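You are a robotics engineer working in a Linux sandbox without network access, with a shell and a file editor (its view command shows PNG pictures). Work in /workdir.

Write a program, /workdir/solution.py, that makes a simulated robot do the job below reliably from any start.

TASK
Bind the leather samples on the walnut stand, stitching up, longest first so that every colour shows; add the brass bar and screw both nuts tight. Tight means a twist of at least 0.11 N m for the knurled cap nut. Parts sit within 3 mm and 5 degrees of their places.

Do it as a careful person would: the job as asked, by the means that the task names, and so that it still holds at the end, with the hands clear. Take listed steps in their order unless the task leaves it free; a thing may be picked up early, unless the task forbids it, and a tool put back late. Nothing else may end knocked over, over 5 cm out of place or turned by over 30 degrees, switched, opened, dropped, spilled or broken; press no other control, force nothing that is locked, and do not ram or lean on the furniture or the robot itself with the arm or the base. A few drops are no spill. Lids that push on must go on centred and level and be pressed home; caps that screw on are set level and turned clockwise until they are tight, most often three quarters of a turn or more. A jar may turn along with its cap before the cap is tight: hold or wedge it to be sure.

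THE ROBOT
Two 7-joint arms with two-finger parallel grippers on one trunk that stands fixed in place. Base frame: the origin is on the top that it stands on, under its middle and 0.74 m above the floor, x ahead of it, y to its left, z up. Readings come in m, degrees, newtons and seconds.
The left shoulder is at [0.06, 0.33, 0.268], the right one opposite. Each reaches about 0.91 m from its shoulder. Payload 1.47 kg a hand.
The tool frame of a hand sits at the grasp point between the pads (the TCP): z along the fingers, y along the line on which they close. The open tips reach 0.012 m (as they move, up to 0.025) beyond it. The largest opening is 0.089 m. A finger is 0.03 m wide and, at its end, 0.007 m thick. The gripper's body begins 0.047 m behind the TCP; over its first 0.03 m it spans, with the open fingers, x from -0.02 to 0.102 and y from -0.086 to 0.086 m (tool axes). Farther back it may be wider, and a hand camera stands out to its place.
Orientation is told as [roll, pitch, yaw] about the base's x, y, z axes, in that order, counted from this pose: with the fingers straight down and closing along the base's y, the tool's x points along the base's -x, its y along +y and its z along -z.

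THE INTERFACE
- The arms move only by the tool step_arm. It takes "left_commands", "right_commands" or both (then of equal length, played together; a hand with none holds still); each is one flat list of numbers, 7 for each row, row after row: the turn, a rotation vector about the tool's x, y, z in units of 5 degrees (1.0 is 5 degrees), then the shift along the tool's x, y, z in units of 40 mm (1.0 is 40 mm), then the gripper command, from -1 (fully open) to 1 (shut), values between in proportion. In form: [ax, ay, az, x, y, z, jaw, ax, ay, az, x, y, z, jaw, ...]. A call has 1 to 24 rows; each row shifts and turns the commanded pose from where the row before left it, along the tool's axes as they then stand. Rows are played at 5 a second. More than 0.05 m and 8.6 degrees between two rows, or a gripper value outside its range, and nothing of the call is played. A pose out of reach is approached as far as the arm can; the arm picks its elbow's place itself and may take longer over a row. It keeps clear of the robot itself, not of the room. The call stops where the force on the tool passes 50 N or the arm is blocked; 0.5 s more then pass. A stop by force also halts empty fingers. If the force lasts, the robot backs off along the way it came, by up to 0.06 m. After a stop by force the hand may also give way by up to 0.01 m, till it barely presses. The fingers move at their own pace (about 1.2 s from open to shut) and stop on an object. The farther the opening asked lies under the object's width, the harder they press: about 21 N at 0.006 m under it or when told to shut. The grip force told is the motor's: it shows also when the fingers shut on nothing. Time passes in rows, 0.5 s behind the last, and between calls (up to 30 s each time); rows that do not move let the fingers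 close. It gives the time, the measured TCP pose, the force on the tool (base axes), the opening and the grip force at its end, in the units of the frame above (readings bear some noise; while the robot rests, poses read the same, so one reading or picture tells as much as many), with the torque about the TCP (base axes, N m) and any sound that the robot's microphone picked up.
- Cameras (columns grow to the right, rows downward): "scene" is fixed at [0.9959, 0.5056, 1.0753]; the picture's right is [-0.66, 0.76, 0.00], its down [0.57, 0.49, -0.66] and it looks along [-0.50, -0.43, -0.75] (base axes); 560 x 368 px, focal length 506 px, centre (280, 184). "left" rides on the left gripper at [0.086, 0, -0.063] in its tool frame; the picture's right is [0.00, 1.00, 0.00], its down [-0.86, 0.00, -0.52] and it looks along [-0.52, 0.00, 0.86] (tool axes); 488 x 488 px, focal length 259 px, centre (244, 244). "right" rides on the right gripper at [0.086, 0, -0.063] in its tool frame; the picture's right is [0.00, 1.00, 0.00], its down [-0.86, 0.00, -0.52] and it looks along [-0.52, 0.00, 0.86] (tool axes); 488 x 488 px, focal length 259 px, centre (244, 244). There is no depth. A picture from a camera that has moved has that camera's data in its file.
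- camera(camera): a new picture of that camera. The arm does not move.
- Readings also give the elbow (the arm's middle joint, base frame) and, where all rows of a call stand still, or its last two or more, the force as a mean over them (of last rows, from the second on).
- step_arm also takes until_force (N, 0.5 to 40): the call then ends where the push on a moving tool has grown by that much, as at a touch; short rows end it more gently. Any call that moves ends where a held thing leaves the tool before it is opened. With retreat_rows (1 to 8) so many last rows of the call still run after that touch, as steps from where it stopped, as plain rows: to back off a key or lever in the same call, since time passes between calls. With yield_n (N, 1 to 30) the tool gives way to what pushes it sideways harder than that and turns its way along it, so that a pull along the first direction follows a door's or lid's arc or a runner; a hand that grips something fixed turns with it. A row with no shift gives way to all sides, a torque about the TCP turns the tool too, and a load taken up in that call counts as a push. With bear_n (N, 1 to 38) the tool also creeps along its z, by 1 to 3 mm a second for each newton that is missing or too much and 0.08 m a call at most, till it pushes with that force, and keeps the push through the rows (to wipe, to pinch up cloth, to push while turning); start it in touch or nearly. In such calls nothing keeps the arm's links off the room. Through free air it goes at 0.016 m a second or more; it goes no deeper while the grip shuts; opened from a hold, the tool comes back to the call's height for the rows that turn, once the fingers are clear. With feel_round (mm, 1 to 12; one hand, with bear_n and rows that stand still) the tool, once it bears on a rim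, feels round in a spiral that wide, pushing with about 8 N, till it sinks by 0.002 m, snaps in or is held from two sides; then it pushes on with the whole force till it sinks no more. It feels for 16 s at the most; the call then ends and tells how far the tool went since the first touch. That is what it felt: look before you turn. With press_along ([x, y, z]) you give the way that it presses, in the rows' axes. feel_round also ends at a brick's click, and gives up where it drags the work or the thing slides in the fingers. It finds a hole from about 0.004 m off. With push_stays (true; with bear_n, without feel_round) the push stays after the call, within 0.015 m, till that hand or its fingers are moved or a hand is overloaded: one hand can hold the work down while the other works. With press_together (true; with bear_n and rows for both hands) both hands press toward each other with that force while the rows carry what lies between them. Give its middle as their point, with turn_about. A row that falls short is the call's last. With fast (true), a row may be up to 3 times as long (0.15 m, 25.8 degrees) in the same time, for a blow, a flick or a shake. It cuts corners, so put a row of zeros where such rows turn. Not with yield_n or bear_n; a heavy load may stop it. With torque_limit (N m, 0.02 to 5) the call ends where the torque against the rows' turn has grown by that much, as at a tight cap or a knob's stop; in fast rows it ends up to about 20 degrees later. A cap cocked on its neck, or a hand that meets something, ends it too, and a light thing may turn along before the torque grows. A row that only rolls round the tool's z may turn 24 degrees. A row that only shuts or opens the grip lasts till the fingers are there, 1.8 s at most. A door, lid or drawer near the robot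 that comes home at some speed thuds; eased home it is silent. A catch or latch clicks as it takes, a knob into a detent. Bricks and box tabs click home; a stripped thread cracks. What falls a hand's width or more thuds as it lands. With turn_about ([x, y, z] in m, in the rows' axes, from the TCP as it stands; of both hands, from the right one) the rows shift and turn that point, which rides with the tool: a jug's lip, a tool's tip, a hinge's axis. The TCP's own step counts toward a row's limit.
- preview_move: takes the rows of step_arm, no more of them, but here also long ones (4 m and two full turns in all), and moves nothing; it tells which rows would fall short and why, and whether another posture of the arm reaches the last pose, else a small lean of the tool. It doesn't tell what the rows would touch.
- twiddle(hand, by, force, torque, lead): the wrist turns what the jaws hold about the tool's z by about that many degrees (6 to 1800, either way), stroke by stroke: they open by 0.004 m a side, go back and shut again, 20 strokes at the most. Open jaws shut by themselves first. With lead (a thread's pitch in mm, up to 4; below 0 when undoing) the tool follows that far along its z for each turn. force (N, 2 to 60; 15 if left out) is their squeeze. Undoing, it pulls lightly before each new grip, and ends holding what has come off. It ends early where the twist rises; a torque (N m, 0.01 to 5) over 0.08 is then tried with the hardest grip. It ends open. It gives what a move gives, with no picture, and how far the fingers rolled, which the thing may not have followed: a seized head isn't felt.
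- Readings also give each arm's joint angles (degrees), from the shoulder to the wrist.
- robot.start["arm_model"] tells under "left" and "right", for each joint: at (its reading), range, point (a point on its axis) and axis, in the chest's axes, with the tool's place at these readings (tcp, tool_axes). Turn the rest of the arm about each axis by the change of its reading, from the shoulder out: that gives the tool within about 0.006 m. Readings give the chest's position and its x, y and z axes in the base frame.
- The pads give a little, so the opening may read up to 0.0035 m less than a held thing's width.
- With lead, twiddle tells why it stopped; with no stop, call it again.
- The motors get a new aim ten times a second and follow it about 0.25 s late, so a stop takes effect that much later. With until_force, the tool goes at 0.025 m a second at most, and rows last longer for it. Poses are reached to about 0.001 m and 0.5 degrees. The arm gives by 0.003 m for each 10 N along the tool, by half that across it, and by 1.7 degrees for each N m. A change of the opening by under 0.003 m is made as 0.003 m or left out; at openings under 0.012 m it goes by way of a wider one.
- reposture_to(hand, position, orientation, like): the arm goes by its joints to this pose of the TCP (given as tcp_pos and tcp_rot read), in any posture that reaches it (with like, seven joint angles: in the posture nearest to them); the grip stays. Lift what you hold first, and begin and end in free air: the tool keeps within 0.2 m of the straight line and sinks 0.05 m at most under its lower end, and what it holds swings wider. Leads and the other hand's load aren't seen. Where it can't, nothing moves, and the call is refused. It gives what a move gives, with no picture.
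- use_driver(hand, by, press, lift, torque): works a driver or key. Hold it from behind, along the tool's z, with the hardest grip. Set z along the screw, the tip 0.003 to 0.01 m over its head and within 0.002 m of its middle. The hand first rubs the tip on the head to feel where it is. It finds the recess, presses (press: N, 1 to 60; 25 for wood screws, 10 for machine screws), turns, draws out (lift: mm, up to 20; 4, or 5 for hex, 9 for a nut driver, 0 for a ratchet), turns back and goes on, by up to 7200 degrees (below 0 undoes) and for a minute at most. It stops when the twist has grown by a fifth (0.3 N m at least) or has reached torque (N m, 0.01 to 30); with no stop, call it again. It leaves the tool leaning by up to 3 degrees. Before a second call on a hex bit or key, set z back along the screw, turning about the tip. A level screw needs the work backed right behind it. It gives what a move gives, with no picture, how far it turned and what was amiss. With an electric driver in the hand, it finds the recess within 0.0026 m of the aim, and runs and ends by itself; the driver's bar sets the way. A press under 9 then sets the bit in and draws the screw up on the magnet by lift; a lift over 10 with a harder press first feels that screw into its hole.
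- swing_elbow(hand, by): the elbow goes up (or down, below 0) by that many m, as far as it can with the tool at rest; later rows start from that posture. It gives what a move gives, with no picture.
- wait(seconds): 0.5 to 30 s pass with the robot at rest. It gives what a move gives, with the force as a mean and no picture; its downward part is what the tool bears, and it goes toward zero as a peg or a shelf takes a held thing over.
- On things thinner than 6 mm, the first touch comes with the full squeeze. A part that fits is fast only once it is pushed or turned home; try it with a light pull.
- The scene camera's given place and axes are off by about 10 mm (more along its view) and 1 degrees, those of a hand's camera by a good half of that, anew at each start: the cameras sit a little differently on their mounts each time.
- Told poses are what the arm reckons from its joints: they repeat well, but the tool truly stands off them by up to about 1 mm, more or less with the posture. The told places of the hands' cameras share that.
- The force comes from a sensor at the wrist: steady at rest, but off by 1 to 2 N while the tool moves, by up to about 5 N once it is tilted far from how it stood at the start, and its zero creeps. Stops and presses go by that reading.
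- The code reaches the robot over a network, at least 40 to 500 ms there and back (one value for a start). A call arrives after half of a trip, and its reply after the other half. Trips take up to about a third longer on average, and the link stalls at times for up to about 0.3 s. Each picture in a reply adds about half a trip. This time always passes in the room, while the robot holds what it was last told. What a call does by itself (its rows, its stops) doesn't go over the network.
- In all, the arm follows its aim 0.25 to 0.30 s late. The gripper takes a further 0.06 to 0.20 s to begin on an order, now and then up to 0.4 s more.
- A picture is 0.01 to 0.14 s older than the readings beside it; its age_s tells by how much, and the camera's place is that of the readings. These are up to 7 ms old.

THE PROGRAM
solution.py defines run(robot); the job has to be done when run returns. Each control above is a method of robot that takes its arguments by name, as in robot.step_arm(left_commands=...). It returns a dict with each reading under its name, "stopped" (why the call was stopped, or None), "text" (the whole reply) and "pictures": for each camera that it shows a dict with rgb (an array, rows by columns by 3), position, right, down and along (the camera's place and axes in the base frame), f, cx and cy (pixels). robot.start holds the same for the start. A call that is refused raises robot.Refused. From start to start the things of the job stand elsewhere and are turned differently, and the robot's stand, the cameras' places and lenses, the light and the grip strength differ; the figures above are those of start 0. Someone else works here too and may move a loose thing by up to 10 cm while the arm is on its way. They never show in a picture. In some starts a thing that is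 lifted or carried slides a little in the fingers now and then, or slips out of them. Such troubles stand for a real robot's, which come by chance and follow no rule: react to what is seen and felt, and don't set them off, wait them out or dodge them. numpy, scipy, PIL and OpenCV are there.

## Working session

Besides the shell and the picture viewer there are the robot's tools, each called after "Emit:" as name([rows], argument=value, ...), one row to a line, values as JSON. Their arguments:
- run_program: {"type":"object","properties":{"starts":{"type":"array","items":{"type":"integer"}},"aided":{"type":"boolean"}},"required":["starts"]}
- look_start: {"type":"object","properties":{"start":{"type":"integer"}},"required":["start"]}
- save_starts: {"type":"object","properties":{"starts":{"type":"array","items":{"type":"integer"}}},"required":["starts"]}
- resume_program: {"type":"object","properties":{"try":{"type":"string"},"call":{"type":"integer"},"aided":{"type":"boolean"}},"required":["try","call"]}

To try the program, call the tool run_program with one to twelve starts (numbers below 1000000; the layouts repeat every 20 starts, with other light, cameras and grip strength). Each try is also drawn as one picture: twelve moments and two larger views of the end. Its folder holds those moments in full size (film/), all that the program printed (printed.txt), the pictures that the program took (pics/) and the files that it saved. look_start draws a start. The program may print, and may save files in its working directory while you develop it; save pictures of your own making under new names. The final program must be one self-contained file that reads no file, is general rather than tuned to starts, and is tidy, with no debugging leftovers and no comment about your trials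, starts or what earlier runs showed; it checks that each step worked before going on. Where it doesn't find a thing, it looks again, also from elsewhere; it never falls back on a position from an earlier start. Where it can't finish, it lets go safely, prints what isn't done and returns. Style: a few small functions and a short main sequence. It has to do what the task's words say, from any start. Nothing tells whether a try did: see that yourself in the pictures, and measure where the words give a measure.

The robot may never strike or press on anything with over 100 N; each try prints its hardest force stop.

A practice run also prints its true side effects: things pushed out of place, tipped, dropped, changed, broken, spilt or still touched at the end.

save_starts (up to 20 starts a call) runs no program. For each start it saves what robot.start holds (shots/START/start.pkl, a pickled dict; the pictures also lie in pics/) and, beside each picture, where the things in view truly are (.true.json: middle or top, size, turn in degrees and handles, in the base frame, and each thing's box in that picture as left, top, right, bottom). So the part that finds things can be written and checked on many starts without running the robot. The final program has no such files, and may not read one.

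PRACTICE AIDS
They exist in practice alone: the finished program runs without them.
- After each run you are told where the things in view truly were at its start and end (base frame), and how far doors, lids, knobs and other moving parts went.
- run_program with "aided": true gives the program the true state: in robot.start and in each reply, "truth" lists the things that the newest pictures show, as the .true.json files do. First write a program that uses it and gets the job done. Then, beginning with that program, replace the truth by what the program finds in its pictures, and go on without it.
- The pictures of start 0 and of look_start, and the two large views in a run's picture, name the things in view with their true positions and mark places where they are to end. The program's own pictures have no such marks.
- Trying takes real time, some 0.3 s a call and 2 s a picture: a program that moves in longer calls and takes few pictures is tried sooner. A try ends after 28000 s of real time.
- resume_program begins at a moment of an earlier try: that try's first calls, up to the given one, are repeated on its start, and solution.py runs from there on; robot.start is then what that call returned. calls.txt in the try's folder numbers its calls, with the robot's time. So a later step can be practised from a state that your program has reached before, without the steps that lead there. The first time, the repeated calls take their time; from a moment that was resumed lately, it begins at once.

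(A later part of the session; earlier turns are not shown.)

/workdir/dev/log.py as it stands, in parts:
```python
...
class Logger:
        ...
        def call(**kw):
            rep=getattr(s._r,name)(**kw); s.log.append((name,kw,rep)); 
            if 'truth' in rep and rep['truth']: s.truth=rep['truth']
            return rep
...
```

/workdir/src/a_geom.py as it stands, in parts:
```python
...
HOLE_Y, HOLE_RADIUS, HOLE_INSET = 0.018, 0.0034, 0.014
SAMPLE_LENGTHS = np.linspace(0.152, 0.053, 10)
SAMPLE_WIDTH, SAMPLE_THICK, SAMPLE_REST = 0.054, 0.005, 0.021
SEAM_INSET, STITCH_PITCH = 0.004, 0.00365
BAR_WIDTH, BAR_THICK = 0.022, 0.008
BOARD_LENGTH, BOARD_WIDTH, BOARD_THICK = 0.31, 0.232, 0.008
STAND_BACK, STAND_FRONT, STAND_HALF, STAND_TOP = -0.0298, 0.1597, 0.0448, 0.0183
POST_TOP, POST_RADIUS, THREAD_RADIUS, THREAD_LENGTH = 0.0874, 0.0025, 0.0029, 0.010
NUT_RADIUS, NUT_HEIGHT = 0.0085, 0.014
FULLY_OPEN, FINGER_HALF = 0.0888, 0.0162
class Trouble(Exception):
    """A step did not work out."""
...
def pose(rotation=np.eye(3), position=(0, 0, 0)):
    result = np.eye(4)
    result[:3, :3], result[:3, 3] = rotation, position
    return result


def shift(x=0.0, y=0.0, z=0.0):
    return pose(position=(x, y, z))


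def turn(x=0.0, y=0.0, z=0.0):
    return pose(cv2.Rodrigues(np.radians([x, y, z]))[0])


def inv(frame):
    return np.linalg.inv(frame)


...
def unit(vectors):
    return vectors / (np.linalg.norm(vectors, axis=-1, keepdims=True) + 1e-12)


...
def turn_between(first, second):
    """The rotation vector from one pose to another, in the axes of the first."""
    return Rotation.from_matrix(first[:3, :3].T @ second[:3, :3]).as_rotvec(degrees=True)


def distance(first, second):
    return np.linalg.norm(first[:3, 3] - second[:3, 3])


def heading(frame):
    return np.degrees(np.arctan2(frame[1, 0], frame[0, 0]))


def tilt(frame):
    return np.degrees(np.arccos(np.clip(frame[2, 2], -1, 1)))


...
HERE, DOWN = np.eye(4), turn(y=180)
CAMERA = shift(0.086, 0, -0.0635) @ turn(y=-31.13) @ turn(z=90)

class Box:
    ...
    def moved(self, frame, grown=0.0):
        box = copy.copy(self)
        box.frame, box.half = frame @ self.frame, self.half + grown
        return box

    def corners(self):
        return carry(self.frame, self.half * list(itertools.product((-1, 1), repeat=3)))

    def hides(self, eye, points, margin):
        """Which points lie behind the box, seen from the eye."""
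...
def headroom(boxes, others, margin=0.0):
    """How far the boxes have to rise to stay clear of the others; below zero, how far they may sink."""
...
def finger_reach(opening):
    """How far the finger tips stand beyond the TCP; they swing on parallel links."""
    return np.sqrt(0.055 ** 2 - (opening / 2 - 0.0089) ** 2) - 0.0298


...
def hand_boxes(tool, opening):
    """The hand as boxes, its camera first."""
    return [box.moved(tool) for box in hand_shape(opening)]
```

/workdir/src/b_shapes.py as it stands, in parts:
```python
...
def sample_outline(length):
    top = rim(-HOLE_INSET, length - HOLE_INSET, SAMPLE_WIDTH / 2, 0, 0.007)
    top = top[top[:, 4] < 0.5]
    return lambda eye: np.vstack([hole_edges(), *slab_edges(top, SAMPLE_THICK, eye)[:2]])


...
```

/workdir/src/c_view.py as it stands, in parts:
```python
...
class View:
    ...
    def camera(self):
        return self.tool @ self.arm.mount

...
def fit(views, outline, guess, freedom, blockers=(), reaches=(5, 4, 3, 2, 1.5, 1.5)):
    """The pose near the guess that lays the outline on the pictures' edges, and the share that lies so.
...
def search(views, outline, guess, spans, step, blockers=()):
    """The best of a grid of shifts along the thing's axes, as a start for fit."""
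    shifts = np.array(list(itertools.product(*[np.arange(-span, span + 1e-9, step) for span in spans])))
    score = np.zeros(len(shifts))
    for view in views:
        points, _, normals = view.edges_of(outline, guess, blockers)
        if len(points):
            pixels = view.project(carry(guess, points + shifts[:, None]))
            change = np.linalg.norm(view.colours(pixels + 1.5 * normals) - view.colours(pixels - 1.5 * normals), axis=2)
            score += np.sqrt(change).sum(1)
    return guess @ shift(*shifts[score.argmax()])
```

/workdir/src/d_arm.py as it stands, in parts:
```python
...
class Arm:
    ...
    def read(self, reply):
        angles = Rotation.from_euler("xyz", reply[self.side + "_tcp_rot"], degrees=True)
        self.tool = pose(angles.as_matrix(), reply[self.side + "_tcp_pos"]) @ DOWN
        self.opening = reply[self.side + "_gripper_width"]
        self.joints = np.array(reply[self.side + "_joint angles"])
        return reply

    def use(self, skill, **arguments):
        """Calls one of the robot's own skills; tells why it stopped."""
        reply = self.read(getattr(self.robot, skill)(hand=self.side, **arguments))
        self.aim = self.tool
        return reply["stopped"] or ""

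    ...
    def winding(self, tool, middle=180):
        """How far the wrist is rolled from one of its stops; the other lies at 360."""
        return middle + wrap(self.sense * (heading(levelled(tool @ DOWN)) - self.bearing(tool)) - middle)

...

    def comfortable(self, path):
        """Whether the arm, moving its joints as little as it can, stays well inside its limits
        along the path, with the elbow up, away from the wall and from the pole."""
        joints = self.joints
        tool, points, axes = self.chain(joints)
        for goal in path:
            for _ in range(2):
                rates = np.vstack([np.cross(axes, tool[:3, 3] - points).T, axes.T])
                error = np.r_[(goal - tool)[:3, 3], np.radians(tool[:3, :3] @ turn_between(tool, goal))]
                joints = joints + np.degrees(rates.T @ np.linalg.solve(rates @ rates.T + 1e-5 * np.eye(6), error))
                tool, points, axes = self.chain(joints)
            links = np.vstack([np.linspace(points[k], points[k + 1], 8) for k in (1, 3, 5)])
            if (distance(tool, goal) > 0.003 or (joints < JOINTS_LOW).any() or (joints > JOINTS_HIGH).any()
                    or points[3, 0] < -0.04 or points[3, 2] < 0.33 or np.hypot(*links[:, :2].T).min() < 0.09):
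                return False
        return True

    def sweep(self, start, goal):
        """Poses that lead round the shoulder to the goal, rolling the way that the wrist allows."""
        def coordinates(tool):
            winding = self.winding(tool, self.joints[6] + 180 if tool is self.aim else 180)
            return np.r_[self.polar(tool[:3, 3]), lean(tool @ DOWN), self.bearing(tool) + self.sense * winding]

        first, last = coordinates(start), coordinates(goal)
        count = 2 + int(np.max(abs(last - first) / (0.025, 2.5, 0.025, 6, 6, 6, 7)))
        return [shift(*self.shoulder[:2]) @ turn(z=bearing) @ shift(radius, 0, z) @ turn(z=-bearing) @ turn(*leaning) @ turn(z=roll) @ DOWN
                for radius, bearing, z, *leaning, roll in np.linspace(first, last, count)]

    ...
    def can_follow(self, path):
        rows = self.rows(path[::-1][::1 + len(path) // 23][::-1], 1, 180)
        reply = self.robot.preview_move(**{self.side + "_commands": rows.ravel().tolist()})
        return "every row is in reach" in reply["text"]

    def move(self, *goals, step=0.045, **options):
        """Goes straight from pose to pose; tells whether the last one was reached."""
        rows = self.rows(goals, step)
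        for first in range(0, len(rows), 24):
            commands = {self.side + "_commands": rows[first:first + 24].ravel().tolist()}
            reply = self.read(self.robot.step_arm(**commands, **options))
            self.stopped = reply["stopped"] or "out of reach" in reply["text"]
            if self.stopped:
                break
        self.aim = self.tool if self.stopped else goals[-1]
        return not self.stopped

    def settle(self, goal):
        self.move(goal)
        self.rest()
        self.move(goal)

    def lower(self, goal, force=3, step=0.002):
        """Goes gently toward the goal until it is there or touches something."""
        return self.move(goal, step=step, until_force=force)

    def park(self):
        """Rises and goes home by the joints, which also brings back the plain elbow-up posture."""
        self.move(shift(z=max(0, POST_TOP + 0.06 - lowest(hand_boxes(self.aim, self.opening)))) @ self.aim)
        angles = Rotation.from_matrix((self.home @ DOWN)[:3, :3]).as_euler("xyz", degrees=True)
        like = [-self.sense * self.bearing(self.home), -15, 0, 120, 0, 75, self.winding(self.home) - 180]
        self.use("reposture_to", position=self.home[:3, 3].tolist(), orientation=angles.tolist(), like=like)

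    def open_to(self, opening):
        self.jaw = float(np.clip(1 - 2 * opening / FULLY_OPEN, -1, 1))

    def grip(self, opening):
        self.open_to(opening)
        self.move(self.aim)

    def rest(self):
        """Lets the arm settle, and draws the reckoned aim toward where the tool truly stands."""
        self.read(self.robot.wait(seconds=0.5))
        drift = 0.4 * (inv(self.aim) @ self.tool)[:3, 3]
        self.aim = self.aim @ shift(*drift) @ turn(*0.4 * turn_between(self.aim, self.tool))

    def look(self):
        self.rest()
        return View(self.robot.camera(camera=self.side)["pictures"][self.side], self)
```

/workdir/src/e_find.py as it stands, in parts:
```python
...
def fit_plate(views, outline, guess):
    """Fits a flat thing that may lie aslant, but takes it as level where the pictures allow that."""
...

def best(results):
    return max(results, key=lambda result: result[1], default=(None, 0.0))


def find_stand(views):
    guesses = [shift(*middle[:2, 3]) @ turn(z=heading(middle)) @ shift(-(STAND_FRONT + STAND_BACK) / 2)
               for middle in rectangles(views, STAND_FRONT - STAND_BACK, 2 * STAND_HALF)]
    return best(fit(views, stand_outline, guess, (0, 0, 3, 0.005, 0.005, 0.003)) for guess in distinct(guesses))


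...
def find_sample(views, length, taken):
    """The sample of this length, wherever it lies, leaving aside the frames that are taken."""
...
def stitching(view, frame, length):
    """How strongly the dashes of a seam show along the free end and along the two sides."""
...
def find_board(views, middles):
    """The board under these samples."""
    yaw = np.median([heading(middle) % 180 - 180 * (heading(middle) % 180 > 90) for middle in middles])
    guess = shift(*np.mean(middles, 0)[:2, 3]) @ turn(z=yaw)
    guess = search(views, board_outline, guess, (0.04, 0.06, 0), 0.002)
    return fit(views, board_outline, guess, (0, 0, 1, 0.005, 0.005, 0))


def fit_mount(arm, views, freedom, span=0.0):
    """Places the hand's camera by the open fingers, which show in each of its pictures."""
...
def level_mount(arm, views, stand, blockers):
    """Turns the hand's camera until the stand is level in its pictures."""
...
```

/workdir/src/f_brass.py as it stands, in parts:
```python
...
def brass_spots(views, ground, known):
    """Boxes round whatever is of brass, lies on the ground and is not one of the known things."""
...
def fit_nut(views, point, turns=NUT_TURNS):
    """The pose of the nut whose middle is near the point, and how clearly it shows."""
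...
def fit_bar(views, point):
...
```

```bash
cd /workdir && cat >> src/c_view.py <<'E'
def best(results):
    return max(results, key=lambda result: result[1], default=(None, 0.0))


def refit(views, outline, frame, freedom, blockers=()):
    """Like fit, for a thing that may have shifted by some millimetres."""
    shifted = search(views, outline, frame, np.multiply(freedom[3:], 1.6), 0.001, blockers)
    (far, support), near = (fit(views, outline, guess, freedom, blockers) for guess in (shifted, frame))
    return best([near, (far, support - 0.05)])


E
python3 - <<'E'
p='/workdir/src/e_find.py'; s=open(p).read()
a=s.index("def best("); b=s.index("def find_stand")
s=s[:a]+s[b:]
open(p,'w').write(s)
p='/workdir/src/c_view.py'; s=open(p).read()
s=s.replace("*[np.arange(-span, span + 1e-9, step) for span in spans]","*[step * np.arange(-round(span / step), round(span / step) + 1) for span in spans]")
open(p,'w').write(s)
p='/workdir/src/d_arm.py'; s=open(p).read()
s=s.replace('''    def use(self, skill, **arguments):
        """Calls one of the robot's own skills; tells why it stopped."""
        reply = self.read(getattr(self.robot, skill)(hand=self.side, **arguments))
''','''    def call(self, control, **arguments):
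        try:
            return getattr(self.robot, control)(**arguments)
        except self.robot.Refused as refusal:
            raise Trouble(f"{control} was refused: {refusal}") from None

    def use(self, skill, **arguments):
        """Calls one of the robot's own skills; tells why it stopped."""
        reply = self.read(self.call(skill, hand=self.side, **arguments))
''')
s=s.replace('self.robot.preview_move(**','self.call("preview_move", **').replace('self.robot.step_arm(**commands','self.call("step_arm", **commands').replace('self.robot.wait(seconds','self.call("wait", seconds').replace('self.robot.camera(camera','self.call("camera", camera')
s=s.replace('''    def rest(self):''','''    def has(self, part):
        return abs(self.opening - part.width) < 0.002

    def rest(self):''')
open(p,'w').write(s)
E
cat > src/g_parts.py <<'E'
# ---------------------------------------------------------------- parts

class Part:
    """A thing to be bound: frame is where it lies, if that is known, and place where it belongs on the stand."""
    frame = None

    def box(self, grown=0.0):
        return self.body.moved(self.frame, grown)

    def holds(self):
        """Each way to take it between the fingers: a cost, the pitch of the hand and the hand's pose on it."""
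        for (cost, anchor), yaw, pitch in itertools.product(self.anchors, self.yaws, range(-165, 181, 15)):
            for aside in (0, 0.009, -0.009):
                off_corner = abs(aside - 0.009 * (abs(pitch) > 15))
                depth = (0.005 if pitch else self.bite) - finger_reach(self.width)
                yield cost + 120 * off_corner, pitch, anchor @ turn(z=yaw) @ turn(y=pitch) @ DOWN @ shift(aside, 0, depth)

    def target(self, stand, hold):
        """Its place on the stand, turned as far as it may be to keep the hand's camera toward the robot."""
        frames = [stand @ self.place @ turn(z=spin) for spin in self.spins]
        return min(frames, key=lambda frame: abs(heading(frame @ hold @ DOWN)))


class Plate(Part):
    width, opening, bite, yaws, most_pitch = SAMPLE_WIDTH, 0.066, 0.004, (0, 180), 45


class Sample(Plate):
    spins, thick = (0,), SAMPLE_THICK

    def __init__(self, number):
        self.length = self.size = SAMPLE_LENGTHS[number]
        self.name, self.outline = f"sample {number + 1}", sample_outline(self.length)
        self.place = shift(z=STAND_TOP + SAMPLE_THICK * (number + 1))
        self.body = Box(HERE, (-HOLE_INSET, self.length - HOLE_INSET), (-self.width / 2, self.width / 2), (-self.thick, 0))
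        middle = min(self.length / 2 - HOLE_INSET, 0.055)
        self.anchors = [(30 * abs(x - middle), shift(x, 0, -0.0025)) for x in {middle, 0.002, self.length - 0.03}]

    def find(self, views, taken=()):
        """Looks for it where it was, then everywhere."""
        frame, support = refit(views, self.outline, self.frame, (0, 0, 3, 0.005, 0.005, 0.002)) if self.frame is not None else (None, 0)
        if support < 0.45:
            frame, support = find_sample(views, self.length, taken)
        self.frame = frame if support > 0.4 else None

    def follow(self, view):
        """Finds it again in a picture from just above, and tells from the seams which way up it is."""
        top = self.frame if tilt(self.frame) < 90 else self.frame @ TURNED_OVER
        top, support = fit_plate([view], self.outline, refit([view], self.outline, top, (1, 1, 3, 0.005, 0.005, 0.005))[0])
        self.frame = top if stitching(view, top, self.length).max() > STITCHED else top @ TURNED_OVER
        return support > 0.35

    def is_on(self, stand, view, blockers):
        return stitching(view, stand @ self.place, self.length)[0] > STITCHED


class Bar(Plate):
    name, spins, thick, size = "the bar", (0, 180), BAR_THICK, SAMPLE_WIDTH
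    outline, anchors = staticmethod(bar_outline), [(0, shift(z=-0.0025))]
    place = shift(z=STAND_TOP + len(SAMPLE_LENGTHS) * SAMPLE_THICK + BAR_THICK)
    body = Box(HERE, (-BAR_WIDTH / 2, BAR_WIDTH / 2), (-SAMPLE_WIDTH / 2, SAMPLE_WIDTH / 2), (-BAR_THICK, 0))

    def find(self, views, point):
        frame, support = fit_bar(views, point)
        self.frame, self.views = frame if support > 0.5 else None, views

    def follow(self, view):
        self.frame, support = refit([view], self.outline, self.frame, (1, 1, 3, 0.003, 0.003, 0.001))
        return support > 0.35

    def is_on(self, stand, view, blockers):
        frame, support = fit([view], self.outline, stand @ self.place, (1, 1, 3, 0.002, 0.002, 0.002), blockers)
        return support > 0.35 and distance(frame, stand @ self.place) < 0.003


class Nut(Part):
    width, opening, bite, size, most_pitch = 2 * NUT_RADIUS, 0.03, 0.0025, 2 * NUT_RADIUS, 0
    yaws = spins = range(0, 360, 15)
    anchors = [(0, shift(z=NUT_HEIGHT / 2))]
    body = Box(HERE, (-NUT_RADIUS, NUT_RADIUS), (-NUT_RADIUS, NUT_RADIUS), (0, NUT_HEIGHT))

    def __init__(self, side):
        self.name, self.place = "the second nut" if side > 0 else "the first nut", Bar.place @ shift(y=side * HOLE_Y)

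    def find(self, views, point):
        frame, score = fit_nut(views, point)
        self.frame, self.views = frame if score > 0.33 else None, views

    def follow(self, view):
        middle = self.box().frame[:3, 3]
        self.views = self.views[-2:] + [view]
        turned = pose(fit_nut(self.views, middle)[0][:3, :3])
        self.frame, score = fit_nut([view], middle, turned[None])
        return score > 0.3


E
sed -i 's/^SEAM_INSET, STITCH_PITCH = 0.004, 0.00365/SEAM_INSET, STITCH_PITCH, STITCHED = 0.004, 0.00365, 0.01/' src/a_geom.py
sed -i 's/^CAMERA = shift/TURNED_OVER = shift(z=-SAMPLE_THICK) @ turn(x=180)\nCAMERA = shift/' src/a_geom.py
cat > src/h_bench.py <<'E'
# ---------------------------------------------------------------- the bench

TABLE = Box(HERE, (-0.04, 0.52), (-0.29, 0.41), (-0.02, 0))
BOARD = Box(HERE, (-BOARD_LENGTH / 2, BOARD_LENGTH / 2), (-BOARD_WIDTH / 2, BOARD_WIDTH / 2), (0, BOARD_THICK))
STAND = Box(HERE, (STAND_BACK, STAND_FRONT), (-STAND_HALF, STAND_HALF), (0, STAND_TOP))
NAME_PLATE = Box(HERE, (STAND_FRONT, STAND_FRONT + 0.001), (-0.03, 0.03), (0.004, 0.014))
POSTS = [Box(shift(y=y), (-0.003, 0.003), (-0.003, 0.003), (0, POST_TOP)) for y in (-HOLE_Y, HOLE_Y)]
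ROBOT = [Box(HERE, (-0.1, 0.08), (-0.028, 0.028), (0, 0.115)), Box(HERE, (-0.025, 0.02), (-0.02, 0.02), (0, 1)),
         Box(HERE, (-0.05, 0.05), (-0.05, 0.05), (0, 0.05))] + [
         Box(shift(0.06, y), (-0.05, 0.05), (-0.05, 0.05), (0, 0.33)) for y in (-0.33, 0.33)]
OUT_OF_BOUNDS = ROBOT + [Box(HERE, (-1, 1), (-1, 1), (-1, 0)), Box(HERE, (-1, -0.045), (-1, 1), (0, 0.15)),
                         Box(HERE, (-1, -0.12), (-1, 1), (0, 1))]
SIDEWAYS = np.array([1, 1, 0])
SURVEY = [shift(x, y, 0.19) @ turn(z=10) @ turn(y=pitch) @ DOWN for x, y, pitch in
          ((0.36, 0.04, 25), (0.33, 0.14, 50), (0.36, 0.2, 25), (0.48, 0.2, 25), (0.47, -0.08, 25), (0.34, -0.14, 25))]


class Bench:
    """The arms, of which one works while the other is parked, and what is known of the things before them."""

    def __init__(self, robot):
        self.arms = [Arm(robot, "left"), Arm(robot, "right")]
        self.arm, self.chance, self.doubt = self.arms[0], np.random.default_rng(0), 0.0
        self.samples = [Sample(number) for number in range(len(SAMPLE_LENGTHS))]
        self.parts = self.samples + [Bar(), Nut(-1), Nut(1)]
        self.stand, self.boards, self.pedestals, self.spots, self.bound = None, [], [], [], []

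    def stack(self):
        return [part.body.moved(self.stand @ part.place) for part in self.bound]

    def ground(self):
        """What things can lie on."""
        stand = [STAND.moved(self.stand)] if self.stand is not None else []
        return [TABLE] + [BOARD.moved(board) for board in self.boards] + self.pedestals + stand + self.stack()

    def posts(self):
        return [post.moved(self.stand) for post in POSTS if self.stand is not None]

    def things(self, but=None):
        """Everything on the table, with a little room round it."""
        loose = [part.box() for part in self.parts if part.frame is not None and part is not but]
        return [box.moved(HERE, 0.0015 * SIDEWAYS) for box in self.ground() + self.posts() + loose + self.spots]

    def route(self, arm, start, goal, opening):
        """The path from start to goal, raised as far as it takes to pass over everything."""
        path, things, heights = arm.sweep(start, goal), self.things(), []
        for tool in path:
            boxes = hand_boxes(tool, opening) + ([arm.load.body.moved(tool @ arm.held)] if arm.load else [])
            heights.append(tool[2, 3] + max(0, headroom(boxes, things, 0.02), headroom(boxes, OUT_OF_BOUNDS)))
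        heights = np.max([heights, heights[:1] + heights[:-1], heights[1:] + heights[-1:]], 0)
        heights = np.minimum(np.maximum.accumulate(heights), np.maximum.accumulate(heights[::-1])[::-1])
        return [shift(z=min(height - tool[2, 3], 0.7)) @ tool for tool, height in zip(path, heights)]

    def travel(self, goal, opening=None):
        """Takes the working arm up, across and down to the goal; an empty hand gets the opening once it is up."""
        arm = self.arm
        path = self.route(arm, arm.aim, goal, opening or arm.opening)
        arrived = max(tool[2, 3] for tool in path) < 0.5 and arm.move(path[0], step=0.02)
        if arrived and opening:
            arm.open_to(opening)
        arrived = arrived and arm.move(*path[1:]) and (distance(path[-1], goal) < 0.001 or arm.move(goal, step=0.02))
        if arm.load and not arm.has(arm.load):
            raise Trouble(f"{arm.load.name} slipped out of the fingers")
        if not arrived:
            raise Trouble(f"the {arm.side} arm did not get through")

    def take_up(self, arm):
        if arm is not self.arm:
            self.arm.park()
            self.arm = arm

    def choose(self, plans, opening):
        """The cheapest of the plans (cost, poses, anything) that an arm can follow; that arm goes to work."""
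        def effort(plan, arm):
            rolling = abs(arm.winding(plan[1][0]) - arm.winding(arm.aim)) / 720
            return plan[0] + rolling + 0.6 * (arm is not self.arm) + self.doubt * self.chance.random()

        arms = [self.arm] if self.arm.load else self.arms
        for plan, arm in sorted(itertools.product(plans, arms), key=lambda pair: effort(*pair)):
            legs = list(zip([arm.aim, *plan[1]], plan[1]))
            if arm.comfortable([tool for leg in legs for tool in arm.sweep(*leg)], strict=False):
                path = [tool for start, goal in legs for tool in self.route(arm, start, goal, opening) + [goal]]
                if arm.comfortable(path):
                    self.take_up(arm)
                    if arm.can_follow(path):
                        return plan
        return None

    def is_free(self, tool, opening, margin):
        return headroom(hand_boxes(tool, opening), self.things() + OUT_OF_BOUNDS, margin) <= 0

    def look_from(self, tool):
        self.travel(tool, FULLY_OPEN)
        return self.arm.look()

    def look_round(self, point, size):
        """Two close pictures of a place, from different sides."""
        plans, views = [], []
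        for reach, pitch, yaw, aside in itertools.product((0.1, 0.15, 0.24), (0, 20, 40), range(0, 360, 30), (0, -0.5, 0.5)):
            tool = turn(z=yaw) @ turn(y=pitch) @ DOWN
            back = -(tool @ CAMERA)[:3, :3] @ unit(np.array([aside, -0.05, 1]))
            tool = shift(*point + (reach + size / 2) * back - (tool @ CAMERA)[:3, 3]) @ tool
            hidden = any(box.hides(point + 0.1 * back, point, 0.008) for box in ROBOT)
            if not hidden and self.is_free(tool, FULLY_OPEN, 0.01):
                plans.append((12 * reach + abs(aside) / 2 + abs(np.degrees(np.arccos(back[2])) - 30) / 15, [tool], back))
        for _ in range(2):
            plan = self.choose(plans, FULLY_OPEN)
            if plan:
                views.append(self.look_from(plan[1][0]))
                plans = [other for other in plans if other[2] @ plan[2] < 0.82]
        return views

    def refit_stand(self, view):
        carried = [self.arm.load.body.moved(view.tool @ self.arm.held)] if self.arm.load else []
        stand, support = refit([view], stand_outline, self.stand, (0, 0, 3, 0.005, 0.005, 0.001), self.stack() + carried)
        if support < 0.3:
            raise Trouble("the stand is not where it was")
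        self.stand = stand

    def calibrate(self, arm):
        """Measures how the arm's camera sits, and with it the stand."""
        self.take_up(arm)
        views = [self.look_from(self.stand @ shift(x, 0, 0.14) @ turn(z=yaw * arm.sense) @ DOWN)
                 for x, yaw in ((0.07, 0), (0.03, 0), (0, 40))]
        fit_mount(arm, views, (0.6, 0.6, 0.6), 0.018)
        stand, support = level_mount(arm, views, self.stand, [])
        if support < 0.4:
            raise Trouble("the stand does not show clearly")
        self.stand = stand

    def survey(self):
        """Finds the stand and every loose thing, each time from a little elsewhere."""
        left, aside = self.arms[0], shift(*self.doubt * self.chance.uniform(-0.02, 0.02, 2))
        self.take_up(left)
        views = [self.look_from(aside @ tool) for tool in SURVEY]
        if not self.boards:
            fit_mount(left, views, (0.6, 0.6, 0.6), 0.018)
        self.find_stand(views)
        if not self.boards:
            for arm in self.arms:
                self.calibrate(arm)
        self.find_parts(views)

    def find_stand(self, views):
        known = self.stand is not None
        stand, support = refit(views, stand_outline, self.stand, (0, 0, 3, 0.005, 0.005, 0), self.stack()) if known else (None, 0)
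        if support < 0.4:
            stand, support = find_stand(views)
        if support < 0.3:
            raise Trouble("the stand is not to be seen")
        self.stand = stand

    def find_parts(self, views):
        taken = [self.stand @ part.place for part in self.bound]
        for sample in sorted(self.samples[len(self.bound):], key=lambda sample: sample.frame is None):
            sample.find(views, taken)
            taken += [sample.frame] if sample.frame is not None else []
        if not self.boards:
            self.find_boards(views)
        for part in self.parts[len(self.samples):]:
            part.frame = None
        known = [sample.box() for sample in self.samples if sample.frame is not None] + self.stack()
        self.spots = brass_spots(views, self.ground(), known + self.posts() + [NAME_PLATE.moved(self.stand)])

    def find_boards(self, views):
        if any(sample.frame is None for sample in self.samples):
            raise Trouble("not all samples are to be seen")
        middles = [shift(*sample.box().frame[:2, 3]) @ turn(z=heading(sample.frame)) for sample in self.samples]
        for side in (1, -1):
            self.boards.append(find_board(views, [middle for middle in middles if side * (middle - self.stand)[1, 3] > 0])[0])
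        self.pedestals = [Box(middle, (0.008 - length / 2, length / 2 - 0.008), (-0.012, 0.012), (0, SAMPLE_REST - SAMPLE_THICK))
                          for middle, length in zip(middles, SAMPLE_LENGTHS)]


E
cat > src/i_job.py <<'E'
# ---------------------------------------------------------------- picking up and putting down

def locate(bench, part):
    """Makes sure of where the part lies; brass parts need a close look at each likely spot."""
    if not isinstance(part, Sample):
        for spot in sorted(bench.spots, key=lambda spot: abs(2 * spot.half[0] - part.size) // 0.015 - spot.frame[0, 3]):
            if part.frame is None:
                part.find(bench.look_round(spot.frame[:3, 3], part.size), spot.frame[:3, 3])
                if part.frame is not None:
                    bench.spots.remove(spot)
    if part.frame is None:
        raise Trouble(f"{part.name} is not to be seen")
    drop = headroom([part.box(-0.004 * SIDEWAYS)], bench.ground())
    if isinstance(part, Nut) and abs(drop) < 0.004 and tilt(part.frame) < 1:
        part.frame = shift(z=drop + 0.0005) @ part.frame


def backed(tool):
    """The pose from which the fingers go down round a part."""
    return shift(*0.03 * unit((0, 0, 1) - tool[2, 1] * tool[:3, 1])) @ tool


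def lift_needed(bench, part, tool):
    """How much higher the hand has to stay to close on the part without touching anything else."""
    core = part.box((0, -0.6 * part.body.half[1], 0) if isinstance(part, Plate) else -0.003 * SIDEWAYS)
    hand = hand_boxes(tool, part.opening) + hand_boxes(tool, part.width)
    return max(0, headroom(hand, bench.things(part) + OUT_OF_BOUNDS + [core], 0.0008))


def grasps(bench, part, most_pitch):
    """The holds that the part's neighbours allow, with their cost and pitch."""
    for cost, pitch, hold in part.holds():
        tool = part.frame @ hold
        if abs(pitch) <= most_pitch and tilt(tool @ DOWN) < 62 and abs(tool[2, 1]) < 0.6:
            lift = lift_needed(bench, part, tool)
            spare = FINGER_HALF * abs(tool[2, 0]) + (0.0032 if pitch else part.bite - 0.0015)
            if lift < spare:
                yield cost + 300 * lift + tilt(tool @ DOWN) / 45, pitch, hold


def plans_to_bind(bench, part):
    """Grasps from which the part can go straight to its place; a nut is first squeezed crosswise to centre it."""
    found = [(cost + abs(pitch) / 15, hold) for cost, pitch, hold in grasps(bench, part, part.most_pitch)]
    if isinstance(part, Nut):
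        centred = [(cost, hold) for cost, hold in found if np.hypot(*hold[:2, 3]) < 0.001 and tilt(part.frame) < 1]
        found = [(cost, first, hold) for (_, first), (cost, hold) in itertools.product(centred, centred) if abs(first[:3, 1] @ hold[:3, 1]) < 0.1]
    for cost, *holds in found:
        placed = part.target(bench.stand, holds[-1]) @ holds[-1]
        if headroom(hand_boxes(placed, part.opening), bench.things(part) + OUT_OF_BOUNDS) < 0.006:
            yield cost, [part.frame @ hold for hold in holds] + [placed], holds


def plans_to_shift(bench, part):
    """Grasps from which the part can be put down elsewhere, the more nearly upright the better."""
    for cost, pitch, hold in grasps(bench, part, 180):
        yield cost + max(0, pitch - 60, -15 - pitch) / 10, [part.frame @ hold], [hold]


def squeeze(bench, part, hold):
    """Goes down round the part and closes the fingers on it."""
    arm, tool = bench.arm, part.frame @ hold
    tool = shift(z=min(lift_needed(bench, part, tool), 0.015)) @ tool
    if arm.move(*arm.sweep(arm.aim, backed(tool))):
        arm.lower(tool, force=6, step=0.01)
    if distance(arm.tool, tool) > 0.003:
        raise Trouble(f"something is in the way of the fingers at {part.name}")
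    arm.grip(part.width - 0.009)
    if not arm.has(part):
        raise Trouble(f"the fingers did not close on {part.name}")
    off_middle = (inv(arm.tool) @ part.box().frame)[1, 3]
    part.frame = shift(*-off_middle * arm.tool[:3, 1]) @ part.frame


def pick_up(bench, part, holds):
    """Takes the part, unless a last look shows that it lies otherwise than was thought."""
    arm, thought = bench.arm, part.frame
    bench.travel(backed(part.frame @ holds[0]), part.opening)
    if not part.follow(arm.look()):
        raise Trouble(f"{part.name} is not where it was")
    if distance(part.frame, thought) > 0.006 or np.linalg.norm(turn_between(part.frame, thought)) > 5:
        return False
    for hold in holds[:-1]:
        squeeze(bench, part, hold)
        arm.grip(part.opening)
        arm.move(backed(arm.aim))
    squeeze(bench, part, holds[-1])
    arm.load, arm.held, part.frame = part, inv(arm.tool) @ part.frame, None
    return True


def rests(bench, part):
    """The upright poses in which the part can lie on a free pedestal or, if it is of brass, on a board."""
    if isinstance(part, Sample):
        places = [box.frame @ shift(z=box.half[2]) @ turn(z=yaw) for box in bench.pedestals for yaw in (0, 180)]
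    else:
        places = [board @ shift(x, y, BOARD_THICK) @ turn(z=yaw) for board in bench.boards
                  for x in (0.02, 0.06, 0.1) for y in (-0.04, 0.04, 0.07) for yaw in range(0, 360, 30)]
    for place in places:
        frame = place @ shift(z=part.body.half[2]) @ inv(part.body.frame)
        crowding = sum(headroom([part.body.moved(frame, room * SIDEWAYS)], bench.things()) > 0.001 for room in (0.003, 0.015, 0.03))
        if crowding < 3:
            yield crowding, frame


def put_down(bench):
    """Lays what the hand holds on a free place, tipped no more than the hold demands."""
    arm, part, plans, ground = bench.arm, bench.arm.load, [], bench.ground()
    for (crowding, rest), tip in itertools.product(rests(bench, part), range(-165, 181, 15)):
        frame = rest @ turn(*tip * arm.held[1, :3])
        if tilt(frame @ inv(arm.held) @ DOWN) < 62:
            upright, tipped = part.body.moved(rest).corners(), part.body.moved(frame).corners()
            foot = tipped[:, 2] < tipped[:, 2].min() + 0.001
            frame = shift(*(upright - tipped)[foot].mean(0)[:2], upright[:, 2].min() - tipped[:, 2].min()) @ frame
            tool = frame @ inv(arm.held)
            if bench.is_free(tool, part.width, -0.001):
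                plans.append((abs(tip) / 10 + crowding + tilt(tool @ DOWN) / 60, [tool], rest))
    plan = bench.choose(plans, part.width)
    if not plan:
        raise Trouble(f"there is no place to put {part.name} down")
    bench.travel(shift(z=0.012) @ plan[1][0])
    arm.lower(shift(z=-0.006) @ plan[1][0])
    release(arm)
    bench.spots.append(part.body.moved(plan[2], 0.005 * SIDEWAYS))
    return bench.spots[-1]


def release(arm):
    arm.grip(arm.load.opening)
    arm.load = None


def fetch(bench, part):
    """Picks the part up; if it lies badly, it is first laid out better."""
    for _ in range(6):
        locate(bench, part)
        direct = bench.choose(list(plans_to_bind(bench, part)), part.opening)
        plan = direct or bench.choose(list(plans_to_shift(bench, part)), part.opening)
        if not plan:
            raise Trouble(f"{part.name} is out of reach")
        if pick_up(bench, part, plan[2]):
            if direct:
                return
            spot = put_down(bench)
            views = bench.look_round(spot.frame[:3, 3], part.size)
            part.find(views, spot.frame[:3, 3]) if not isinstance(part, Sample) else part.find(views)
            bench.spots.remove(spot)
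    raise Trouble(f"{part.name} does not come to lie well")


# ---------------------------------------------------------------- binding

NUDGES = sorted(((0.0011 * (i + j % 2 / 2), 0.00095 * j) for i in range(-2, 3) for j in range(-2, 3)),
                key=lambda nudge: np.hypot(nudge[0], 1.2 * nudge[1]))[:15]


def hover(bench):
    """Holds the load just before the posts and measures the stand, and a plate in the fingers, in one picture."""
    arm, part = bench.arm, bench.arm.load
    target = part.target(bench.stand, inv(arm.held))
    aside = 0.03 * np.sign((inv(bench.stand) @ target @ inv(arm.held))[0, 0]) * -bench.stand[:3, 0]
    bench.travel(shift(*aside[:2], POST_TOP + 0.018 - part.place[2, 3]) @ target @ inv(arm.held))
    view = arm.look()
    if isinstance(part, Plate):
        frame, support = refit([view], part.outline, view.tool @ arm.held, (1, 5, 1, 0.005, 0.001, 0.003))
        if support < 0.3:
            raise Trouble(f"{part.name} has shifted in the fingers")
        arm.held = inv(view.tool) @ frame
    bench.refit_stand(view)
    return part.target(bench.stand, inv(arm.held)) @ inv(arm.held)


def thread(bench, plate):
    """Lowers the held plate over the posts and lets go once it is down."""
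    arm, over_posts = bench.arm, POST_TOP + plate.thick - plate.place[2, 3]
    for nudge in NUDGES[:1] + NUDGES[:7]:
        seat = shift(*nudge) @ hover(bench)
        arm.settle(shift(z=over_posts + 0.002) @ seat)
        if arm.lower(shift(z=over_posts - 0.006) @ seat) and arm.lower(shift(z=0.006) @ seat, force=6, step=0.01):
            arm.lower(shift(z=-0.003) @ seat)
        if not arm.has(plate):
            raise Trouble(f"{plate.name} slipped out of the fingers")
        if (arm.tool - seat)[2, 3] < 0.008:
            return release(arm)
    raise Trouble(f"{plate.name} does not go over the posts")


def shows_in_place(bench, plate):
    """Looks at the stand, a second time if need be, to see whether the plate lies on top of the stack."""
    for height in (0.125, 0.115):
        plan = bench.choose([(0, [bench.stand @ shift(0.04, 0, height) @ turn(z=yaw) @ DOWN]) for yaw in (0, 180)], FULLY_OPEN)
        if plan and plate.is_on(bench.stand, bench.look_from(plan[1][0]), bench.posts()):
            return True
    return False


def bind(bench, plate):
    if not (plate.tried and shows_in_place(bench, plate)):
        fetch(bench, plate)
        plate.tried = True
        thread(bench, plate)
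        if not shows_in_place(bench, plate):
            raise Trouble(f"{plate.name} does not show on the stack")
    plate.frame = None
    bench.bound.append(plate)


def start_nut(bench, nut):
    """Feels for the post's top beside the bore, then for the place where the nut sinks over it."""
    arm, seat = bench.arm, hover(bench)

    def touch(x, y, height):
        arm.settle(shift(*seat[:3, :2] @ (x, y)) @ shift(z=height) @ seat)
        arm.lower(shift(z=-0.016) @ arm.aim)
        if not arm.has(nut):
            raise Trouble(f"{nut.name} slipped out of the fingers")
        return (arm.tool - seat)[2, 3]

    top = touch(0, 0.0035, POST_TOP + 0.007 - nut.place[2, 3])
    arm.move(shift(z=0.003) @ arm.aim)
    for nudge in NUDGES:
        if touch(*nudge, top + 0.003) < top - 0.003:
            return
        arm.move(shift(z=0.003) @ arm.aim)
    raise Trouble(f"{nut.name} does not go onto its post")


def tighten(bench, nut):
    """Turns the nut until it resists with more than the twist asked for, and then a little harder."""
    arm, start = bench.arm, bench.arm.tool
    lowest_grip = (bench.stand @ nut.place)[2, 3] + 0.0045 + finger_reach(nut.width)
    for _ in range(6):
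        stopped = arm.use("twiddle", by=720, lead=1.0, torque=0.125)
        arm.load = None
        arm.open_to(0.026)
        if "nothing" in stopped:
            raise Trouble(f"{nut.name} fell off its post")
        arm.move(pose(arm.aim[:3, :3], (*start[:2, 3], max(arm.aim[2, 3], lowest_grip))), step=0.005)
        if "torque" in stopped:
            arm.use("twiddle", by=45, torque=0.17)
            return
    raise Trouble(f"{nut.name} does not get tight")


def fasten(bench, nut):
    fetch(bench, nut)
    start_nut(bench, nut)
    tighten(bench, nut)
    bench.bound.append(nut)


# ---------------------------------------------------------------- the job

def let_go(bench):
    """Puts down what the hand still holds and parks the arm."""
    arm = bench.arm
    arm.rest()
    if arm.load and arm.has(arm.load):
        put_down(bench)
    elif arm.opening < 1 - 0 and arm.jaw > -1:
        arm.grip(arm.opening + 0.012)
    arm.load = None
    arm.park()


def persist(bench, step, *arguments):
    """Does a step; after trouble it lets go, looks at everything afresh and tries again."""
    for attempt in range(6):
        bench.doubt = min(attempt / 2, 1.5)
        try:
            if attempt:
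                let_go(bench)
            if attempt or not bench.boards:
                bench.survey()
            return step(bench, *arguments)
        except Trouble as trouble:
            reason = trouble
            print(f"Trouble: {reason}.")
    raise reason


def run(robot):
    bench = Bench(robot)
    try:
        for arm in bench.arms[::-1]:
            arm.park()
        for part in bench.parts:
            persist(bench, fasten if isinstance(part, Nut) else bind, part)
        print("The samples are bound and both nuts are tight.")
    except Trouble:
        print("Not done:", ", ".join(part.name for part in bench.parts if part not in bench.bound))
    finally:
        let_go(bench)
E
sed -i 's/^    frame = None$/    frame, tried = None, False/' src/g_parts.py
python3 - <<'E'
p='/workdir/src/d_arm.py'; s=open(p).read()
print(s[s.index("    def comfortable"):s.index("    def sweep")])
E
```

```text
    def comfortable(self, path):
        """Whether the arm, moving its joints as little as it can, stays well inside its limits
        along the path, with the elbow up, away from the wall and from the pole."""
        joints = self.joints
        tool, points, axes = self.chain(joints)
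        for goal in path:
            for _ in range(2):
                rates = np.vstack([np.cross(axes, tool[:3, 3] - points).T, axes.T])
                error = np.r_[(goal - tool)[:3, 3], np.radians(tool[:3, :3] @ turn_between(tool, goal))]
                joints = joints + np.degrees(rates.T @ np.linalg.solve(rates @ rates.T + 1e-5 * np.eye(6), error))
                tool, points, axes = self.chain(joints)
            links = np.vstack([np.linspace(points[k], points[k + 1], 8) for k in (1, 3, 5)])
            if (distance(tool, goal) > 0.003 or (joints < JOINTS_LOW).any() or (joints > JOINTS_HIGH).any()
                    or points[3, 0] < -0.04 or points[3, 2] < 0.33 or np.hypot(*links[:, :2].T).min() < 0.09):
                return False
        return True
```

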